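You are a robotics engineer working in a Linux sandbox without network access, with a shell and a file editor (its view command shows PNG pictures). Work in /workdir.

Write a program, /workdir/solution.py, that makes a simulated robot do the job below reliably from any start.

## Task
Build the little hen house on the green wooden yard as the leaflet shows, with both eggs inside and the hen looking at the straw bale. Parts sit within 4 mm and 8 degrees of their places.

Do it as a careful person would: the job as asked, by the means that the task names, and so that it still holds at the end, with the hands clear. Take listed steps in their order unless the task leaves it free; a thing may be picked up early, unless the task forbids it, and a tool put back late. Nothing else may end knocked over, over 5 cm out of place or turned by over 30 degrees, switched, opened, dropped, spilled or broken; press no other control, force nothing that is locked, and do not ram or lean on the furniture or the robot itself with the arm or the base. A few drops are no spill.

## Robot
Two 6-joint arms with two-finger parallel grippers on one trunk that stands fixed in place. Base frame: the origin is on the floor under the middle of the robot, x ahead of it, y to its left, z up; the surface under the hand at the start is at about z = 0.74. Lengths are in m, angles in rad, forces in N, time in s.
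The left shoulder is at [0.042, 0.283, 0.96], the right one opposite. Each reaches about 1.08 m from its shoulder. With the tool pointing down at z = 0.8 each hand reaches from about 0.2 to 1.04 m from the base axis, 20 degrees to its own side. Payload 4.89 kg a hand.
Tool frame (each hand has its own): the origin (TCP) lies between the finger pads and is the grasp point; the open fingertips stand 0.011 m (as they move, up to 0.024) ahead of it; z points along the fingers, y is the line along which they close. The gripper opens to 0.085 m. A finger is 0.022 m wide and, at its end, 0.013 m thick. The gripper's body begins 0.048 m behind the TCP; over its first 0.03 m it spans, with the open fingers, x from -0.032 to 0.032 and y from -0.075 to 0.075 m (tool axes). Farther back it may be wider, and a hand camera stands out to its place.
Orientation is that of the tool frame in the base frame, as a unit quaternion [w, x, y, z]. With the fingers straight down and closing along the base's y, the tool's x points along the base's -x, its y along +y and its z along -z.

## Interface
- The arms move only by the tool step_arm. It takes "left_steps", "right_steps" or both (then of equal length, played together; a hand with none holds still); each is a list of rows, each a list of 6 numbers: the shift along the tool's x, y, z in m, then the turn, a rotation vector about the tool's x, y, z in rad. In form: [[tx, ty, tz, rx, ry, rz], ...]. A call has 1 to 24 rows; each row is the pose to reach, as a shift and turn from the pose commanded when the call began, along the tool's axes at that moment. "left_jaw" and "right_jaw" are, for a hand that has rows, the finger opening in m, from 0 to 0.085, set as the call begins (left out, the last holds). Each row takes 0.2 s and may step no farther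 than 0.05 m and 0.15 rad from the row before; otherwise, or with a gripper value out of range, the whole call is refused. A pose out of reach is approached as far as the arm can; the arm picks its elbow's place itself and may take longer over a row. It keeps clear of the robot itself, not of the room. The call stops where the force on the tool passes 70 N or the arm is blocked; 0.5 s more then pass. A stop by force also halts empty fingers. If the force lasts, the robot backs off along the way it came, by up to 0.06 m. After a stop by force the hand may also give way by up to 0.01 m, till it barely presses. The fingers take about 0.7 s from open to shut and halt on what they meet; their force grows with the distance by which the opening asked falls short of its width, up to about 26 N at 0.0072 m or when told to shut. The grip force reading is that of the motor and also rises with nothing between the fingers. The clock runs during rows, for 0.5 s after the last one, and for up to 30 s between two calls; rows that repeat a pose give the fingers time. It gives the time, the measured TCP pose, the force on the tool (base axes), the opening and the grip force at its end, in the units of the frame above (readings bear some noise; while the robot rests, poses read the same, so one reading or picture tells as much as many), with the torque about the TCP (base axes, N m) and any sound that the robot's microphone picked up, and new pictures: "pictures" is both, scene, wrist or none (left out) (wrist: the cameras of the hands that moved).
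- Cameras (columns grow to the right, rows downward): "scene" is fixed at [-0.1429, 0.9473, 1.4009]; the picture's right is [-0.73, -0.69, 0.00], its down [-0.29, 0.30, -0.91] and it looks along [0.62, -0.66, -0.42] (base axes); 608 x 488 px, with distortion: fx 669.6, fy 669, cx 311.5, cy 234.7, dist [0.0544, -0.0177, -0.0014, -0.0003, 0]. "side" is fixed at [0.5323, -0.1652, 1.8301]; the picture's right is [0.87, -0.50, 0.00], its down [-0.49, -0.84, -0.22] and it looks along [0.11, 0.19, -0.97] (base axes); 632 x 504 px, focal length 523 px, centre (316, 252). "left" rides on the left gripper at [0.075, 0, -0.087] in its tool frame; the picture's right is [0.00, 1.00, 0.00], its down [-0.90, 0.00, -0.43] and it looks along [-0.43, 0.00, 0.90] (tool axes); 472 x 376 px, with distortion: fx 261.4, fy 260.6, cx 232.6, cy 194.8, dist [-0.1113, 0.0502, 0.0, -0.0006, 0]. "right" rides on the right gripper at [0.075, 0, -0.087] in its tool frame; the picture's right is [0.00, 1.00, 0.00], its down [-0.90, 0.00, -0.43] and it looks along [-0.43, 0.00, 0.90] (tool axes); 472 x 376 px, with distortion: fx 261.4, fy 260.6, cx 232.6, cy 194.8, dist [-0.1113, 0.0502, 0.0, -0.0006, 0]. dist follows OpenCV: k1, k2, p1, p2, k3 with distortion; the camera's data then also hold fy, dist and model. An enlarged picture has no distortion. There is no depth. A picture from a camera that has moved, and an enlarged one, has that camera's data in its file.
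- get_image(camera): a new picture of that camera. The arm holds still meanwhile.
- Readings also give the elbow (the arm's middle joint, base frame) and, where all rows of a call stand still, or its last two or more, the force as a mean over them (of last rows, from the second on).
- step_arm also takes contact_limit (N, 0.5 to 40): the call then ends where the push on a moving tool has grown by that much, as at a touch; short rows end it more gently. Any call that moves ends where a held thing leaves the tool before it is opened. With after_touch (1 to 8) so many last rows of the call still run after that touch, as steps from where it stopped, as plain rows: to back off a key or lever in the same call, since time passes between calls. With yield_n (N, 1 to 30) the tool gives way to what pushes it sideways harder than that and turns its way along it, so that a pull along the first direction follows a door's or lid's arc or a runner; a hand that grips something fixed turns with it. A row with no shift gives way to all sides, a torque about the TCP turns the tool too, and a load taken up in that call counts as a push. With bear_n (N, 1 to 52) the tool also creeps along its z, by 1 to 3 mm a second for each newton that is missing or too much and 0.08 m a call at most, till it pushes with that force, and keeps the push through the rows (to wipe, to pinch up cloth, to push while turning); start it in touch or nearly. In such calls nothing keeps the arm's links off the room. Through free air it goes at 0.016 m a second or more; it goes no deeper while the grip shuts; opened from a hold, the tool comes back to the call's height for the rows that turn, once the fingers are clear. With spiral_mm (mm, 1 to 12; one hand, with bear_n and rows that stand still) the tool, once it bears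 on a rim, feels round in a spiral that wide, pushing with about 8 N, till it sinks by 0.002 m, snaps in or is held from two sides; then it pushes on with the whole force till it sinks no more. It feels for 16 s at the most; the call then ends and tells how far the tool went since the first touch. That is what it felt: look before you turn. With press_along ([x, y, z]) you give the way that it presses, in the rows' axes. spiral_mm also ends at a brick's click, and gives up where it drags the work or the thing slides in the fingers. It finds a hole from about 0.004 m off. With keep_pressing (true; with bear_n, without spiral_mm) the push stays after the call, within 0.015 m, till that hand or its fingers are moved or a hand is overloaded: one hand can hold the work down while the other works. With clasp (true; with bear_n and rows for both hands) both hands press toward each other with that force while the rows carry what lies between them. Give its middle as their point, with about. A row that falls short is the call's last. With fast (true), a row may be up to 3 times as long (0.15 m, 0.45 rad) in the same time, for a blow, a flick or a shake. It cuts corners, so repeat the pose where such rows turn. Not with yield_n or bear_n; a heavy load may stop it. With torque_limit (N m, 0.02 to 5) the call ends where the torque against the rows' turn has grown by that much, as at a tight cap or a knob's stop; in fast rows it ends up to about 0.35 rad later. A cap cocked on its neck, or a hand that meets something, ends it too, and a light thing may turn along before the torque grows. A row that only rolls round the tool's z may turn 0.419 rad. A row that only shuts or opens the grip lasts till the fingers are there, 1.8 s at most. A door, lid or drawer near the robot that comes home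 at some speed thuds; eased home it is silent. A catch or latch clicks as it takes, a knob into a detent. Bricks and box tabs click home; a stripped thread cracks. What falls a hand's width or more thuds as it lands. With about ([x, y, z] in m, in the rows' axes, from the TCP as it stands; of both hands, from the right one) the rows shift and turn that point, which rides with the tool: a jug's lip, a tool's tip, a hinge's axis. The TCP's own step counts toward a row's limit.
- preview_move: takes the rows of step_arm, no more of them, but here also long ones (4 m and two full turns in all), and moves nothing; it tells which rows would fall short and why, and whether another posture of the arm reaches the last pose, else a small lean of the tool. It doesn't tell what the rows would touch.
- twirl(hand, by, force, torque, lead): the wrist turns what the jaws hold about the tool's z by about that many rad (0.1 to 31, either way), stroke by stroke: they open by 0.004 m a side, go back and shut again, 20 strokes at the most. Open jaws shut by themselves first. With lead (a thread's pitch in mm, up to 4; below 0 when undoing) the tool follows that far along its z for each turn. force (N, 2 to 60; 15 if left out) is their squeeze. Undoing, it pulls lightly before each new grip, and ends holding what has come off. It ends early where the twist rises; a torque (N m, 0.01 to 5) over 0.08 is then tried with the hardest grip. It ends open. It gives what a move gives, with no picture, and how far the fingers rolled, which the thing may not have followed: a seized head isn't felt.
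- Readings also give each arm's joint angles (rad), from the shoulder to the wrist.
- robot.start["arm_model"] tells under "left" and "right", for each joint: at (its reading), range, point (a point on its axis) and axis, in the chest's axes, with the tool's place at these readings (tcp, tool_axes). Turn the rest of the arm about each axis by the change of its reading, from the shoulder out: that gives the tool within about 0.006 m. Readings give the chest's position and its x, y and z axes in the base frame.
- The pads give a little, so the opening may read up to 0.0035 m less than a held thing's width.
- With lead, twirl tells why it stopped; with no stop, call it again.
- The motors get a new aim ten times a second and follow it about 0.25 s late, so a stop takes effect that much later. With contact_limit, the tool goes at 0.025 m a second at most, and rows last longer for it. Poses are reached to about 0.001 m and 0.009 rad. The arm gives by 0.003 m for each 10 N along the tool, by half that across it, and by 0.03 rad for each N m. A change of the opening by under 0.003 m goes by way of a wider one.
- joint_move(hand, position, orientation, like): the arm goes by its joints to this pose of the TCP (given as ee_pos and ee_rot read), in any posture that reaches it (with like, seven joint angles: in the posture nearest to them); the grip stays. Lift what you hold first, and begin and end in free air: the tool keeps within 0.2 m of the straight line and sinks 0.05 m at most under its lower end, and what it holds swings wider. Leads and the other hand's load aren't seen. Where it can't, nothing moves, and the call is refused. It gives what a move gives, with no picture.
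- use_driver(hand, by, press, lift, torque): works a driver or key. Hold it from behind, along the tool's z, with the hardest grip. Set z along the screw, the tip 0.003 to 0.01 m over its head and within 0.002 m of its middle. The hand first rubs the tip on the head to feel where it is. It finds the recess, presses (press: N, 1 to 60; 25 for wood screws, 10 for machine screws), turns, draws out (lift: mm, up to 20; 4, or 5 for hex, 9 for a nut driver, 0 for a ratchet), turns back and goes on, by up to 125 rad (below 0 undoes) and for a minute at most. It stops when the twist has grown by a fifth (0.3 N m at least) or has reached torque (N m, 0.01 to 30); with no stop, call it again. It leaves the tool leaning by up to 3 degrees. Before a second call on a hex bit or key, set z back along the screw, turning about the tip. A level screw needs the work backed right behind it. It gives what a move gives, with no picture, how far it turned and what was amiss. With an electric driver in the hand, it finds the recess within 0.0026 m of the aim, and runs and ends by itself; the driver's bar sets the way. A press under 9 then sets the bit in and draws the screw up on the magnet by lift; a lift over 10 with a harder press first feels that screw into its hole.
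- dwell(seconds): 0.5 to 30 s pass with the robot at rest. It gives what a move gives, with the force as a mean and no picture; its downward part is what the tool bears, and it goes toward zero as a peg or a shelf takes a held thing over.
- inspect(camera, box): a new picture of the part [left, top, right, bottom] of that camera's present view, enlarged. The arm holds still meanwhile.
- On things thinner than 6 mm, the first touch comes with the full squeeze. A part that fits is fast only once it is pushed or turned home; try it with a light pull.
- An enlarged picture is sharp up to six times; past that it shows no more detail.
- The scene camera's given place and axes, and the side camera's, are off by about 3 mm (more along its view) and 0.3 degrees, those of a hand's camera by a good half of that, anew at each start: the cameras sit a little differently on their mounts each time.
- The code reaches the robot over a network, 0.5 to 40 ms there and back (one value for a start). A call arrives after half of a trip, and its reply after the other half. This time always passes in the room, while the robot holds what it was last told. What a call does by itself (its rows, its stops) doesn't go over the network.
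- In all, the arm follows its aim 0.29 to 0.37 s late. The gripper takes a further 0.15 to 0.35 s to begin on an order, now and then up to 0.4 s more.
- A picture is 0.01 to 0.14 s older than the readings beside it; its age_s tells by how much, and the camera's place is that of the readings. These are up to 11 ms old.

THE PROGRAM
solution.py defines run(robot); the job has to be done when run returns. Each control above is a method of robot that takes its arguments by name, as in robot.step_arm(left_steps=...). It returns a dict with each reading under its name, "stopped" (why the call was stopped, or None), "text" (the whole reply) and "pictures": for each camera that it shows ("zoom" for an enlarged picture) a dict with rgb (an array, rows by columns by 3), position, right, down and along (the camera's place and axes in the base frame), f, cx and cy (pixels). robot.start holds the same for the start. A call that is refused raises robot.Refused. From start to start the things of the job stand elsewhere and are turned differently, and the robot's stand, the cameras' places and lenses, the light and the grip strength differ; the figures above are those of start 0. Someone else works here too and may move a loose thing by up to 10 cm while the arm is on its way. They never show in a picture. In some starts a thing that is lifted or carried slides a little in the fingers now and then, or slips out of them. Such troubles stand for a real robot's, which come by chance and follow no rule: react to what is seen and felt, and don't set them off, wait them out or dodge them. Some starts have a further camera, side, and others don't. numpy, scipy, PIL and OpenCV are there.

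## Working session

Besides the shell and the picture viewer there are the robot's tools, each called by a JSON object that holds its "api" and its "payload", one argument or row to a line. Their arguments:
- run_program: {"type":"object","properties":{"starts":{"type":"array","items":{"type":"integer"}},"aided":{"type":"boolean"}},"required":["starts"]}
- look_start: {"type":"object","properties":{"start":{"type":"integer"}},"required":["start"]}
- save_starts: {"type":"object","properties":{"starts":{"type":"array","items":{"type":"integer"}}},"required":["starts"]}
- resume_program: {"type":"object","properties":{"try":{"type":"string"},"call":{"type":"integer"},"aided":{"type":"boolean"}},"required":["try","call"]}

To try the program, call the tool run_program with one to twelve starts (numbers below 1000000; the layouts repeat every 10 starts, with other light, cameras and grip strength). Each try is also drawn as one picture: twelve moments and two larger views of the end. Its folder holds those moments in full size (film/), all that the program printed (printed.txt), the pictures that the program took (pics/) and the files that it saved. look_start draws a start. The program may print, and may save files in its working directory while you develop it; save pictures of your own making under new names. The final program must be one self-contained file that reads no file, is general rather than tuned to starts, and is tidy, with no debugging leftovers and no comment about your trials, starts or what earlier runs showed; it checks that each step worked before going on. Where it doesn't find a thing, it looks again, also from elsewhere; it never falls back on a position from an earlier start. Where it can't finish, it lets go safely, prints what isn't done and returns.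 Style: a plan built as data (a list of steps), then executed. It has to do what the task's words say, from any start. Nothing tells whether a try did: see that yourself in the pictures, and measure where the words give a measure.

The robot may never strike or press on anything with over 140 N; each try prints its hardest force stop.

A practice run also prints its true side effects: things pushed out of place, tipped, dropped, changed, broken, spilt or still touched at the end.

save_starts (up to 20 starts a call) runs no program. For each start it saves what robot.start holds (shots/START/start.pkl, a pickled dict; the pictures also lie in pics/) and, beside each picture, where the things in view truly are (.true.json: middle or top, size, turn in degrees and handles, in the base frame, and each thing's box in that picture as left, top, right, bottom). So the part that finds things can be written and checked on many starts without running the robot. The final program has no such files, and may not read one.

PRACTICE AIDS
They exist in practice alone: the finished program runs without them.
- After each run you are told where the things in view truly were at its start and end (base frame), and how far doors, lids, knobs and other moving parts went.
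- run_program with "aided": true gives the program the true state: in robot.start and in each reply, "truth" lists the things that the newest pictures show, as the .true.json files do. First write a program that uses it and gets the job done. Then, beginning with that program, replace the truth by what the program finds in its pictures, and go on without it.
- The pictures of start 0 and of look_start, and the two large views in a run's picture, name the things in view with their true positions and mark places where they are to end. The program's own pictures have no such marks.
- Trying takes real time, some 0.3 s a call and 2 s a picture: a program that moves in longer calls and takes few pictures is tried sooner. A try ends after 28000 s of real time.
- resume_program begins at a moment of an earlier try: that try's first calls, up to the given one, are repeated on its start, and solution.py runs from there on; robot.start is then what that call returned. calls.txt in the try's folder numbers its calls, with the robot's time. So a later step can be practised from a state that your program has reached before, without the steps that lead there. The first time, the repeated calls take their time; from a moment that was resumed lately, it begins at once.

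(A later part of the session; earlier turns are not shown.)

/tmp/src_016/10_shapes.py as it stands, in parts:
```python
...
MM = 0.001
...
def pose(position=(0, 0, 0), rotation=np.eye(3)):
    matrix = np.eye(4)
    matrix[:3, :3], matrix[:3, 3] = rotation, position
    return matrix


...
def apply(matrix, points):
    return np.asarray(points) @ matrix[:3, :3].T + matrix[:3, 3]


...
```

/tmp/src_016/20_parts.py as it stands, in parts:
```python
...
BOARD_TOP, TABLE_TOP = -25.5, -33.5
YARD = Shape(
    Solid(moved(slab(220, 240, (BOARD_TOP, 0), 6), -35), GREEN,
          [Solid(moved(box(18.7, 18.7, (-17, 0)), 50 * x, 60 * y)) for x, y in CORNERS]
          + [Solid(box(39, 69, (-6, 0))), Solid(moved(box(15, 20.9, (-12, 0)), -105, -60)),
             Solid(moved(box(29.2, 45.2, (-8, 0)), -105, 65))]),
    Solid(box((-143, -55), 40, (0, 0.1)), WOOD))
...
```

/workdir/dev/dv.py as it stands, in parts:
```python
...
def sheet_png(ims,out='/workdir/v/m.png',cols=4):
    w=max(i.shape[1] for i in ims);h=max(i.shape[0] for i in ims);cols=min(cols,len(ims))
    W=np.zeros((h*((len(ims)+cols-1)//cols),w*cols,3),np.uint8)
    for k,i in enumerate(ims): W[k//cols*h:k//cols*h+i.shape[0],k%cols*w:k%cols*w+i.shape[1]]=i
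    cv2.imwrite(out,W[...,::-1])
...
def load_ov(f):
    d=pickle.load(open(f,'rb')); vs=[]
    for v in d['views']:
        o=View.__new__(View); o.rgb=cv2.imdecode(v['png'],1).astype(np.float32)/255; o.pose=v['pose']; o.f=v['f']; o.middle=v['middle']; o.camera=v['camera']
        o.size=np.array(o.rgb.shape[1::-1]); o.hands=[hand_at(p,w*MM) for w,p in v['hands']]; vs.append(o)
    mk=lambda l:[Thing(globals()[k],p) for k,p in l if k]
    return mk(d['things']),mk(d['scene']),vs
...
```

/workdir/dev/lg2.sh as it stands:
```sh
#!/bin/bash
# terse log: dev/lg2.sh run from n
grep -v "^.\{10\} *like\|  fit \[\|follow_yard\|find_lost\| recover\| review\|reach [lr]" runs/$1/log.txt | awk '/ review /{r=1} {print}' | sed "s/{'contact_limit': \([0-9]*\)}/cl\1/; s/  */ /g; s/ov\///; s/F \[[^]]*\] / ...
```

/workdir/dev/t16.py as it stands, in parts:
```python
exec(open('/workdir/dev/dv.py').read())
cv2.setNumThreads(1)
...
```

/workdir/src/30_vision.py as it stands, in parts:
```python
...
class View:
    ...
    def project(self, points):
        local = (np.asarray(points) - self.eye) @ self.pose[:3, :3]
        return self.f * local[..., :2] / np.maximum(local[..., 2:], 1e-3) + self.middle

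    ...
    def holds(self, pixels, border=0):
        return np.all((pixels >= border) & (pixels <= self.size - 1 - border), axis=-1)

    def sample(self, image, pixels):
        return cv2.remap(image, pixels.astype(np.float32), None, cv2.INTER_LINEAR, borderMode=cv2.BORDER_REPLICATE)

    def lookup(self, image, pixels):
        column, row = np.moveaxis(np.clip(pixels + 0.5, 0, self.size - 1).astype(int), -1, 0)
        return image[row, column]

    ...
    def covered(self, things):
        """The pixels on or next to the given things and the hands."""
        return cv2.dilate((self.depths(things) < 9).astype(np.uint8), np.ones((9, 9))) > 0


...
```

```bash
cd /workdir && W=200 dev/lg2.sh 017_start79 "DEV DROP post" 70
```

```text
 800/ 195 DEV DROP post [-115.5 177.9 99.9] tilt 0.1 yaw 0.5
 801/ 195 TEXT [heard: thud]
 803/ 195 TROUBLE the post slipped out of the fingers
 853/ 205 find post
 853/ 212 rated [(post, -15, 0.27), (post, -39, 0.23), (post, -47, 0.05), (post, -90, 0.17), (post, -224, 0.09)] [-259.9 -24.5 -17.7] tilt 33.5 yaw 122.3 
 853/ 212 rated [(post, -107, 0.07), (post, -636, 0.08)] [-85.6 112.6 124. ] tilt 2.4 yaw 2.4 
 881/ 219 rated [(post, -63, 0.01), (post, -66, 0.02), (post, -77, 0.03), (post, -89, 0.03), (post, -125, 0.11)] [-349.6 131.3 -17.5] tilt 91.9 yaw 70.7 
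 881/ 220 rated [(post, -452, 0.07), (post, -579, 0.04), (post, -680, 0.03)] [-270.1 -35.2 95.8] tilt 168.7 yaw 42.9 
 908/ 227 rated [(post, 0, 0.0), (post, -13, 0.0), (post, -16, 0.02), (post, -24, 0.05), (post, -50, 0.04)] [-267.2 343.9 18.4] tilt 114.3 yaw 40.8 
 908/ 227 rated [(post, -594, 0.04), (post, -676, 0.05)] [-238.4 272.9 -7. ] tilt 70.3 yaw 118.6 
 934/ 235 rated [(post, 0, 0.0), (post, 0, 0.0), (post, -69, 0.1), (post, -93, 0.23), (post, -167, 0.03)] [-380.8 216.3 -4.3] tilt 70.6 yaw -60.0 
 934/ 236 rated [(post, -363, 0.08), (post, -404, 0.08), (post, -509, 0.06), (post, -532, 0.05)] [-260.8 101. 79.7] tilt 161.6 yaw 126.3 
 934/ 236 find -> False
 934/ 236 survey 
 986/ 238 find post
 986/ 247 rated [(post, -443, 0.08), (post, -471, 0.07), (post, -607, 0.05), (post, -627, 0.12), (post, -642, 0.07)] [-206.6 -91. -7.7] tilt 61.6 yaw -170.9 
1013/ 254 rated [(post, -26, 0.01), (post, -39, 0.01), (post, -90, 0.2), (post, -94, 0.01), (post, -102, 0.21)] [-350.2 -345.2 17.6] tilt 109.7 yaw -149.2 
1013/ 256 rated [(post, -495, 0.03), (post, -575, 0.03), (post, -601, 0.03), (post, -613, 0.03), (post, -706, 0.03)] [-264.1 -273.3 44. ] tilt 138.8 yaw -99.3 
1013/ 256 find -> False
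1013/ 256 survey -> [(LEAFLET, [268. 2.8 -27.8] tilt 0.0 yaw -4.8), (POST_RACK, [ -2.4 177.3 -25.2] tilt 0.0 yaw 0.0), (WALL_RACK, [ 82.6 -280. -25.1] tilt 0.0 yaw -0.0), (TRAY, [ -81.2 -336.2 -25.1] 
1040/ 259 measure post share 0.74 w 524 [-50. 59.8 -17.7] tilt 0.2 yaw 0.0 058_post
1040/ 260 measure post share 0.72 w 728 [ 50.1 -59.8 -18. ] tilt 0.2 yaw 0.5 059_post
1040/ 260 measure post share 0.67 w 467 [ 50.3 60.3 -17.8] tilt 0.4 yaw 0.0 060_post
1040/ 261 measure egg share 0.65 w 70 [ -0.9 -16.5 6.2] tilt 0.1 yaw 0.1 061_egg
1040/ 261 measure egg share 0.75 w 98 [-0.8 14.7 6.3] tilt 0.3 yaw 1.1 062_egg
1040/ 261 measure nest share 0.56 w 171 [-0.6 -0.2 -6.1] tilt 0.5 yaw -0.2 063_nest
1040/ 261 build ======== front right post call 410
1040/ 261 TROUBLE the post isnt to be seen
1060/ 266 survey 
1107/ 269 find post
1107/ 277 rated [(post, -141, 0.16), (post, -154, 0.23), (post, -215, 0.18), (post, -217, 0.23), (post, -314, 0.1)] [-243.6 -24.2 76.7] tilt 153.2 yaw 15.7 
1135/ 285 rated [(post, -77, 0.02), (post, -136, 0.07), (post, -221, 0.13), (post, -222, 0.03), (post, -240, 0.06)] [-341. -304.8 -18.9] tilt 83.6 yaw 142.3 
1135/ 286 rated [(post, -388, 0.01), (post, -449, 0.02), (post, -475, 0.02), (post, -481, 0.04), (post, -518, 0.03)] [-191.6 -314.6 99.5] tilt 174.8 yaw -23.7 
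1167/ 296 rated [(post, -173, 0.08), (post, -218, 0.07), (post, -263, 0.05), (post, -273, 0.08), (post, -308, 0.07)] [-253.7 73.7 121.1] tilt 159.0 yaw 153.7 
1167/ 298 rated [(post, -503, 0.03), (post, -567, 0.03), (post, -620, 0.07), (post, -706, 0.03), (post, -735, 0.02)] [-247. -12.8 74.6] tilt 149.2 yaw 48.7 
1167/ 298 find -> False
1167/ 298 survey -> [(LEAFLET, [268.1 2.6 -27.9] tilt 0.0 yaw -4.8), (POST_RACK, [ -2.4 177.3 -25.2] tilt 0.0 yaw 0.0), (WALL_RACK, [ 82.6 -280. -25.1] tilt 0.0 yaw -0.0), (TRAY, [ -81.2 -336.2 -25.1]
1195/ 302 measure post share 0.69 w 679 [-50.4 59.7 -18.1] tilt 0.1 yaw 0.4 065_post
1195/ 303 measure post share 0.62 w 390 [ 49.7 -59.8 -18. ] tilt 0.0 yaw 0.4 066_post
1195/ 303 measure post share 0.69 w 529 [ 49.7 59.5 -18. ] tilt 0.2 yaw 0.3 067_post
1195/ 304 measure egg share 0.65 w 73 [ -1.1 -16.6 6.1] tilt 0.2 yaw 0.2 068_egg
1195/ 304 measure egg share 0.61 w 66 [-0.8 14.6 6.1] tilt 0.5 yaw 1.0 069_egg
1195/ 305 measure nest share 0.60 w 208 [-0.5 -0.3 -6.3] tilt 0.4 yaw -0.2 070_nest
1195/ 305 build ======== front right post call 463
1195/ 305 TROUBLE the post isnt to be seen
1216/ 310 survey 
1262/ 313 find post
1262/ 322 rated [(post, -147, 0.04), (post, -238, 0.05), (post, -336, 0.14), (post, -342, 0.09), (post, -369, 0.03)] [-199.9 68.4 10.2] tilt 49.9 yaw 108.7 
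1296/ 332 rated [(post, -248, 0.03), (post, -253, 0.04), (post, -269, 0.03), (post, -286, 0.02), (post, -369, 0.06)] [-215.3 141.5 -22.9] tilt 36.8 yaw 93.8 
1296/ 334 rated [(post, -408, 0.07), (post, -430, 0.09), (post, -493, 0.03), (post, -560, 0.05), (post, -581, 0.02)] [-243. 1.6 45.5] tilt 121.0 yaw 148.2 
1296/ 334 find -> False
1296/ 334 survey -> [(LEAFLET, [268.2 2.8 -28. ] tilt 0.0 yaw -4.8), (POST_RACK, [ -2.4 177.3 -25.2] tilt 0.0 yaw 0.0), (WALL_RACK, [ 82.6 -280. -25.1] tilt 0.0 yaw -0.0), (TRAY, [ -81.2 -336.2 -25.1]
1325/ 338 measure post share 0.66 w 636 [-50.3 59.9 -17.8] tilt 0.1 yaw 1.0 072_post
1325/ 339 measure post share 0.64 w 416 [ 49.9 -59.6 -17.8] tilt 0.0 yaw 0.4 073_post
1325/ 339 measure post share 0.68 w 503 [ 49.6 59.6 -18. ] tilt 0.3 yaw 0.4 074_post
1325/ 340 measure egg share 0.63 w 72 [ -1. -16.4 6.5] tilt 0.3 yaw 0.6 075_egg
1325/ 340 measure egg share 0.58 w 66 [-0.8 14.7 6.5] tilt 0.7 yaw 0.7 076_egg
1325/ 341 measure nest share 0.60 w 193 [-0.6 -0.1 -5.9] tilt 0.2 yaw -0.3 077_nest
1325/ 341 build ======== front right post call 509
1325/ 341 TROUBLE the post isnt to be seen
1344/ 346 survey 
1394/ 349 find post
1394/ 359 rated [(post, -353, 0.03), (post, -360, 0.04), (post, -362, 0.02), (post, -423, 0.03), (post, -426, 0.04)] [-196.1 4.9 -25.7] tilt 45.8 yaw 49.2 
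1429/ 370 rated [(post, -92, 0.1), (post, -102, 0.13), (post, -106, 0.13), (post, -137, 0.09), (post, -170, 0.04)] [-248.9 161.6 124.6] tilt 111.5 yaw -28.8 
1429/ 371 rated [(post, -533, 0.05), (post, -535, 0.02)] [-249.7 110.2 87.1] tilt 146.7 yaw -20.7 
1429/ 371 find -> False
1429/ 371 survey -> [(LEAFLET, [268.1 2.6 -27.9] tilt 0.0 yaw -4.9), (POST_RACK, [ -2.4 177.3 -25.2] tilt 0.0 yaw 0.0), (WALL_RACK, [ 82.6 -280. -25.1] tilt 0.0 yaw -0.0), (TRAY, [ -81.2 -336.2 -25.1]
1456/ 375 measure post share 0.66 w 552 [-50.1 59.7 -17.8] tilt 0.1 yaw 0.9 079_post
1456/ 376 measure post share 0.69 w 510 [ 49.6 -60.2 -17.9] tilt 0.3 yaw 0.0 080_post
1456/ 376 measure post share 0.68 w 406 [ 49.9 59.6 -17.9] tilt 0.2 yaw 0.2 081_post
```

```bash
cd /workdir && ls runs/017_start79/ && ls runs/017_start79/pics | wc -l && ls runs/017_start79/pics | sed -n 1,400p | grep png | tr '\n' ' ' | cut -c1-1500; echo; awk '$0~/get_image|inspect/' runs/017_start79/calls.txt | awk 'NR>55 && NR<95' | cut -c1-140; du -sh runs; df -h /workdir | tail -1
```

```text
calls.txt
film
film.png
log.txt
ov
pics
printed.txt
solution.py
start.pkl
state_0119.pkl
state_0155.pkl
state_0191.pkl
state_0230.pkl
state_0261.pkl
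state_0287.pkl
state_0319.pkl
state_0410.pkl
state_0463.pkl
state_0509.pkl
state_0556.pkl
state_0616.pkl
state_0669.pkl
state_0699.pkl
state_0744.pkl
state_0780.pkl
state_0812.pkl
state_0838.pkl
state_0872.pkl
state_0894.pkl
state_0924.pkl
state_0948.pkl
state_0980.pkl
state_1013.pkl
state_1042.pkl
state_1082.pkl
state_1127.pkl
state_1196.pkl
754
000_left.png 000_right.png 000_scene.png 000_side.png 004_left.png 008_right.png 012_zoom.png 015_zoom.png 018_zoom.png 020_zoom.png 025_zoom.png 027_zoom.png 030_zoom.png 032_zoom.png 036_left.png 039_left.png 041_left.png 043_left.png 046_left.png 048_left.png 052_right.png 055_right.png 057_right.png 060_right.png 063_right.png 065_right.png 069_zoom.png 072_zoom.png 076_zoom.png 080_zoom.png 083_zoom.png 087_zoom.png 090_zoom.png 092_zoom.png 095_zoom.png 100_zoom.png 1011_zoom.png 1012_zoom.png 1016_zoom.png 1023_zoom.png 1025_zoom.png 1026_zoom.png 102_zoom.png 1044_zoom.png 1045_zoom.png 1049_zoom.png 1057_zoom.png 1059_zoom.png 1060_zoom.png 106_zoom.png 1077_zoom.png 1078_zoom.png 1081_zoom.png 1089_zoom.png 1091_zoom.png 1092_zoom.png 1094_zoom.png 1096_zoom.png 1097_zoom.png 1106_zoom.png 1107_zoom.png 110_zoom.png 1112_zoom.png 1121_zoom.png 1123_zoom.png 1124_zoom.png 1127_zoom.png 1129_zoom.png 112_zoom.png 1130_zoom.png 1147_zoom.png 1148_zoom.png 1152_zoom.png 1163_zoom.png 1166_zoom.png 116_zoom.png 1170_zoom.png 1173_zoom.png 1175_zoom.png 1178_zoom.png 1180_zoom.png 1182_zoom.png 1185_zoom.png 1187_zoom.png 1190_zoom.png 1192_zoom.png 1194_zoom.png 1198_zoom.png 119_zoom.png 1208_zoom.png 1210_zoom.png 1211_zoom.png 1214_zoom.png 1215_zoom.png 1226_zoom.png 122_zoom.png 124_zoom.png 1263_zoom.png 1264_zoom.png 1269_zoom.png 1278_zoom.png 127_zoom.png 1280_zoom.png 1281_zoom.png 1295_zoom.png 1296_zoom.png 1299_zoom.png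 1301_zoom.png 1305_zoom.png 130_zoom.p

159 497.8 s inspect
171 520.1 s inspect
173 527.0 s inspect
174 527.0 s inspect
190 547.8 s inspect
191 547.8 s inspect
195 564.6 s inspect
209 589.0 s inspect
211 594.7 s inspect
212 594.7 s inspect
229 616.7 s inspect
230 616.7 s inspect
234 630.4 s inspect
241 647.1 s inspect
243 652.2 s inspect
244 652.2 s inspect
260 673.2 s inspect
261 673.2 s inspect
265 682.7 s inspect
273 701.1 s inspect
275 707.3 s inspect
276 707.3 s inspect
286 722.3 s inspect
287 722.3 s inspect
291 733.0 s inspect
299 751.0 s inspect
301 757.1 s inspect
302 757.1 s inspect
318 778.7 s inspect
319 778.8 s inspect
323 788.9 s inspect
333 807.2 s inspect
335 813.8 s inspect
338 822.6 s inspect
340 826.8 s inspect
342 832.2 s inspect
345 841.6 s inspect
348 853.0 s inspect
350 864.2 s inspect
2.9G	runs
/dev/vda        252G  4.4G   77G   6% /
```

```bash
cd /workdir && P=runs/017_start79/pics; python3 dev/m.py $P/340_zoom.png $P/342_zoom.png $P/345_zoom.png $P/348_zoom.png; cat $P/340_zoom.json; cat dev/m.py
```

```text
import sys,cv2,numpy as np
ims=[cv2.imread(f) for f in sys.argv[1:]]
W=1888; rows=[[]]; 
for f,i in zip(sys.argv[1:],ims):
    cv2.putText(i,f.split('/')[-1][:14],(4,14),0,.5,(255,255,255),1)
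    if sum(x.shape[1] for x in rows[-1])+i.shape[1]>W: rows.append([])
    rows[-1].append(i)
out=[]
for r in rows:
    if not r: continue
    h=max(x.shape[0] for x in r); R=np.zeros((h,W,3),np.uint8); x0=0
    for x in r: R[:x.shape[0],x0:x0+x.shape[1]]=x; x0+=x.shape[1]
    out.append(R)
O=np.vstack(out); used=max(sum(x.shape[1] for x in r) for r in rows)
cv2.imwrite('/workdir/v/m.png',O[:,:used])[ WARN:0@0.022] global loadsave.cpp:275 findDecoder imread_('runs/017_start79/pics/340_zoom.png'): can't open/read file: check file path/integrity
[ WARN:0@0.023] global loadsave.cpp:275 findDecoder imread_('runs/017_start79/pics/342_zoom.png'): can't open/read file: check file path/integrity
[ WARN:0@0.023] global loadsave.cpp:275 findDecoder imread_('runs/017_start79/pics/345_zoom.png'): can't open/read file: check file path/integrity
[ WARN:0@0.023] global loadsave.cpp:275 findDecoder imread_('runs/017_start79/pics/348_zoom.png'): can't open/read file: check file path/integrity
Traceback (most recent call last):
  File "/workdir/dev/m.py", line 6, in <module>
    if sum(x.shape[1] for x in rows[-1])+i.shape[1]>W: rows.append([])
                                         ^^^^^^^
AttributeError: 'NoneType' object has no attribute 'shape'
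cat: runs/017_start79/pics/340_zoom.json: No such file or directory
```

View /workdir/v/m.png

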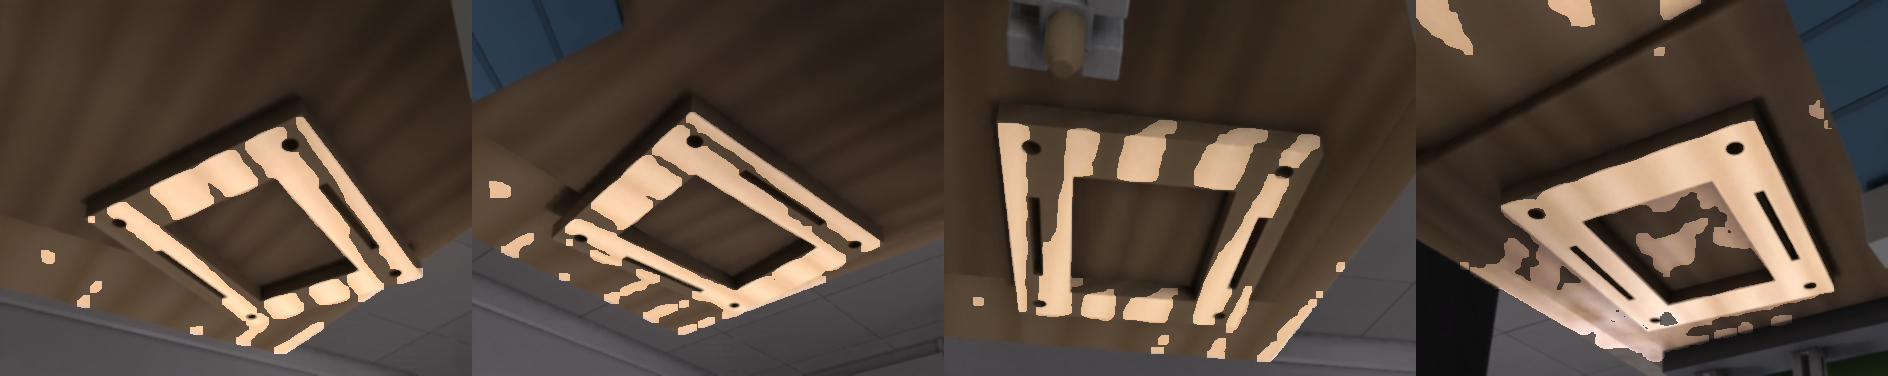

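```bash
cd /workdir && P=runs/017_start79/pics; ls $P | grep "^3[3-5].*png" | tr '\n' ' '; python3 dev/m.py $P/339_zoom.png $P/341_zoom.png $P/344_zoom.png $P/347_zoom.png; cat $P/339_zoom.json | tr -d ' \n'
```

```text
333_zoom.png 341_zoom.png 343_zoom.png 344_zoom.png [ WARN:0@0.021] global loadsave.cpp:275 findDecoder imread_('runs/017_start79/pics/339_zoom.png'): can't open/read file: check file path/integrity
[ WARN:0@0.048] global loadsave.cpp:275 findDecoder imread_('runs/017_start79/pics/347_zoom.png'): can't open/read file: check file path/integrity
Traceback (most recent call last):
  File "/workdir/dev/m.py", line 6, in <module>
    if sum(x.shape[1] for x in rows[-1])+i.shape[1]>W: rows.append([])
                                         ^^^^^^^
AttributeError: 'NoneType' object has no attribute 'shape'
cat: runs/017_start79/pics/339_zoom.json: No such file or directory
```

```bash
cd /workdir && P=runs/017_start79/pics; python3 dev/m.py $P/333_zoom.png $P/341_zoom.png $P/343_zoom.png $P/344_zoom.png; cat $P/341_zoom.json | tr -d ' \n'; echo; ls $P | grep png | sort -n | awk -F_ '$1>318 && $1<470' | tr '\n' ' '; sed -n 318,352p runs/017_start79/calls.txt | cut -c1-100
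```

```text
{"position":[0.5496,0.1854,0.9594],"right":[-0.0021,1.0,0.0007],"down":[0.9035,0.0015,0.4286],"along":[0.4286,0.0016,-0.9035],"f":500.1,"cx":240.0,"cy":76.9,"age_s":0.023}
327_zoom.png 328_zoom.png 333_zoom.png 341_zoom.png 343_zoom.png 344_zoom.png 361_zoom.png 362_zoom.png 366_zoom.png 376_zoom.png 379_zoom.png 382_zoom.png 384_zoom.png 386_zoom.png 389_zoom.png 392_zoom.png 395_zoom.png 398_zoom.png 401_zoom.png 403_zoom.png 405_zoom.png 408_zoom.png 411_zoom.png 414_zoom.png 417_zoom.png 419_left.png 421_left.png 423_left.png 425_left.png 427_left.png 429_left.png 433_right.png 435_right.png 437_right.png 439_right.png 441_right.png 443_right.png 445_zoom.png 448_zoom.png 450_zoom.png 454_zoom.png 456_zoom.png 458_zoom.png 460_zoom.png 462_zoom.png 464_zoom.png 466_left.png 468_left.png 318 778.7 s inspect
319 778.8 s inspect
320 784.5 s step_arm
321 787.5 s step_arm
322 788.9 s step_arm
323 788.9 s inspect
324 792.8 s step_arm
325 793.9 s step_arm
326 795.4 s step_arm
327 797.6 s step_arm
328 799.7 s step_arm
329 801.2 s step_arm
330 802.9 s step_arm
331 804.0 s step_arm
332 807.2 s step_arm
333 807.2 s inspect
334 813.8 s step_arm
335 813.8 s inspect
336 820.9 s step_arm
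337 822.6 s step_arm
338 822.6 s inspect
339 826.8 s step_arm
340 826.8 s inspect
341 832.2 s step_arm
342 832.2 s inspect
343 839.1 s step_arm
344 841.6 s step_arm
345 841.6 s inspect
346 848.7 s step_arm
347 853.0 s step_arm
348 853.0 s inspect
349 864.2 s step_arm
350 864.2 s inspect
351 870.6 s step_arm
352 873.9 s step_arm
```

View /workdir/v/m.png

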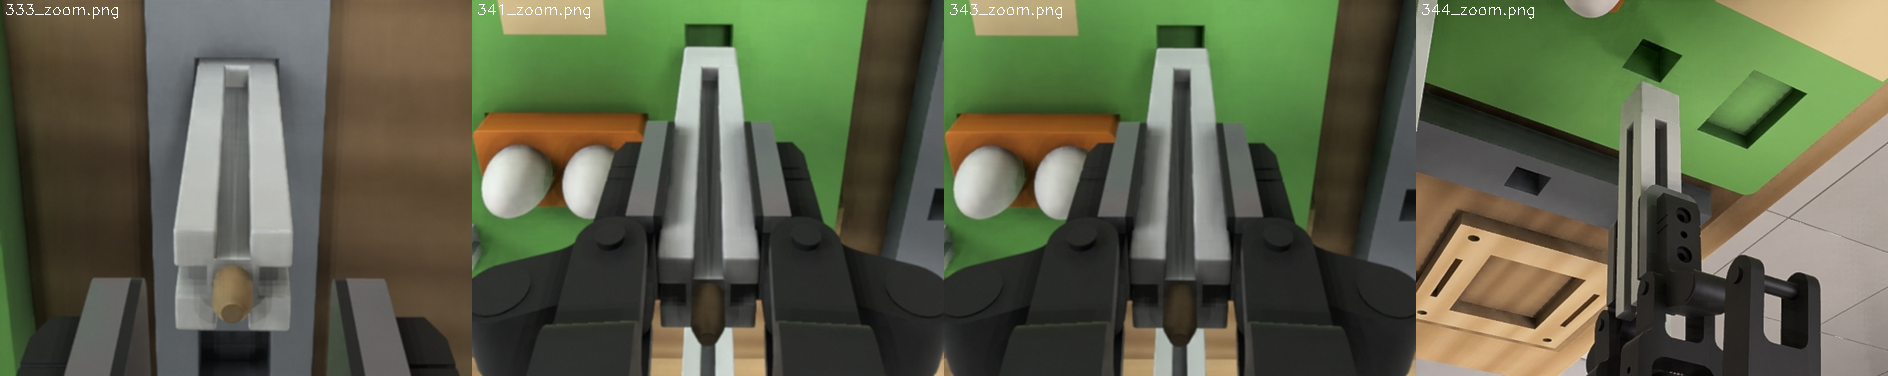

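```bash
cd /workdir && P=runs/017_start79/pics; python3 dev/m.py $P/384_zoom.png $P/386_zoom.png $P/389_zoom.png $P/392_zoom.png $P/419_left.png $P/421_left.png $P/423_left.png $P/425_left.png
```

```text
(no output)
```

View /workdir/v/m.png

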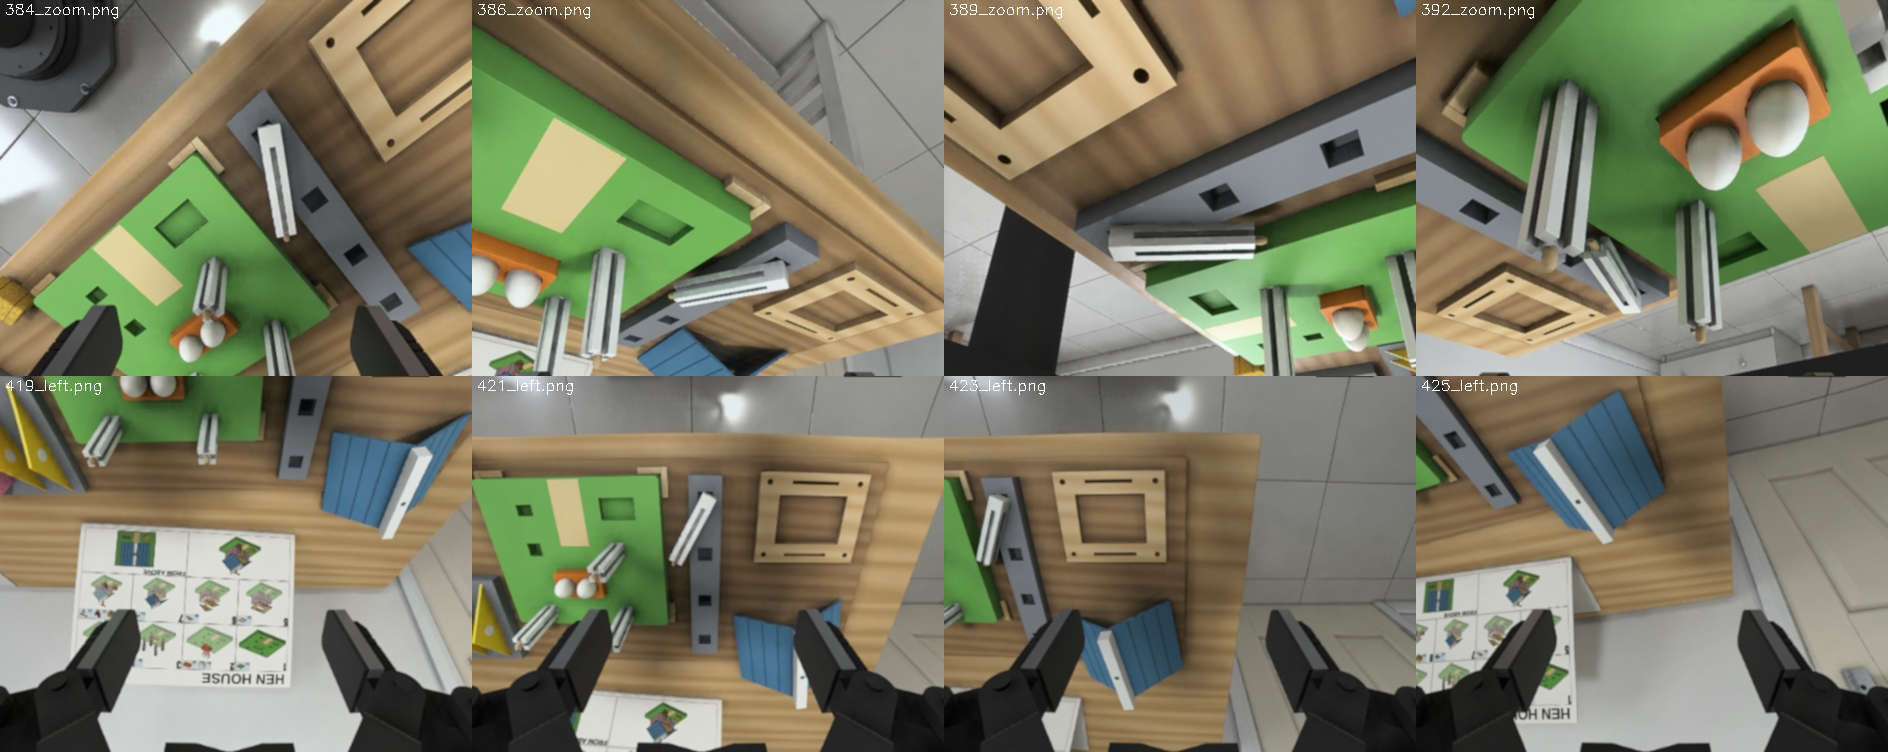

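```bash
cd /workdir && ls runs/017_start79/ov | head -30 | tr '\n' ' '; cat > dev/t17.py <<'E'
exec(open('/workdir/dev/dv.py').read())
ims=[]
for run in sys.argv[1:]:
    f=sorted(glob.glob(f'/workdir/runs/{run}/ov/*r_LEAFLET.pkl'))[0]
    things,scene,vs=load_ov(f); H=[t for t in scene if t.shape is YARD][0].pose
    s=2; Xs,Ys=np.meshgrid(np.arange(500,-400,-s),np.arange(800,-1000,-s),indexing='ij')
    P=apply(H,np.dstack([Xs,Ys,0*Xs+TABLE_TOP])*MM); st=[]
    for v in vs:
        px=v.project(P); ok=v.holds(px,3)&~v.lookup(v.covered([]),px)&(((P-v.eye)@v.pose[:3,2])>0.05); im=v.sample(v.rgb,px); im[~ok]=np.nan; st.append(im)
    im=np.nan_to_num(np.nanmedian(st,0)); im=(np.clip(im,0,1)*255).astype(np.uint8)
    for x in range(-400,500,100): im[int((500-x)/s)-1,::4]=(0,255,255); cv2.putText(im,str(x),(0,int((500-x)/s)),0,.4,(255,0,0))
    for y in range(-900,800,100): im[::4,int((800-y)/s)]=(0,255,255); cv2.putText(im,str(y),(int((800-y)/s),10),0,.4,(255,0,0))
    ims.append(im)
sheet_png(ims,cols=2)
E
python3 dev/t17.py 017_start79 017_start70 017_start74 017_start75 2>&1 | grep -v Warn | tail -3
```

```text
001_r_YARD.jpg 001_r_YARD.pkl 002_fit.jpg 002_fit.pkl 003_r_LEAFLET.jpg 003_r_LEAFLET.pkl 004_r_POST_RACK.jpg 004_r_POST_RACK.pkl 005_POST_RACK.jpg 005_POST_RACK.pkl 006_r_WALL_RACK.jpg 006_r_WALL_RACK.pkl 007_WALL_RACK.jpg 007_WALL_RACK.pkl 008_r_gable.jpg 008_r_gable.pkl 009_r_TRAY.jpg 009_r_TRAY.pkl 010_TRAY.jpg 010_TRAY.pkl 011_r_hen.jpg 011_r_hen.pkl 012_r_egg.jpg 012_r_egg.pkl 013_r_egg.jpg 013_r_egg.pkl 014_r_egg.jpg 014_r_egg.pkl 015_r_roof.jpg 015_r_roof.pkl   im=np.nan_to_num(np.nanmedian(st,0)); im=(np.clip(im,0,1)*255).astype(np.uint8)
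```

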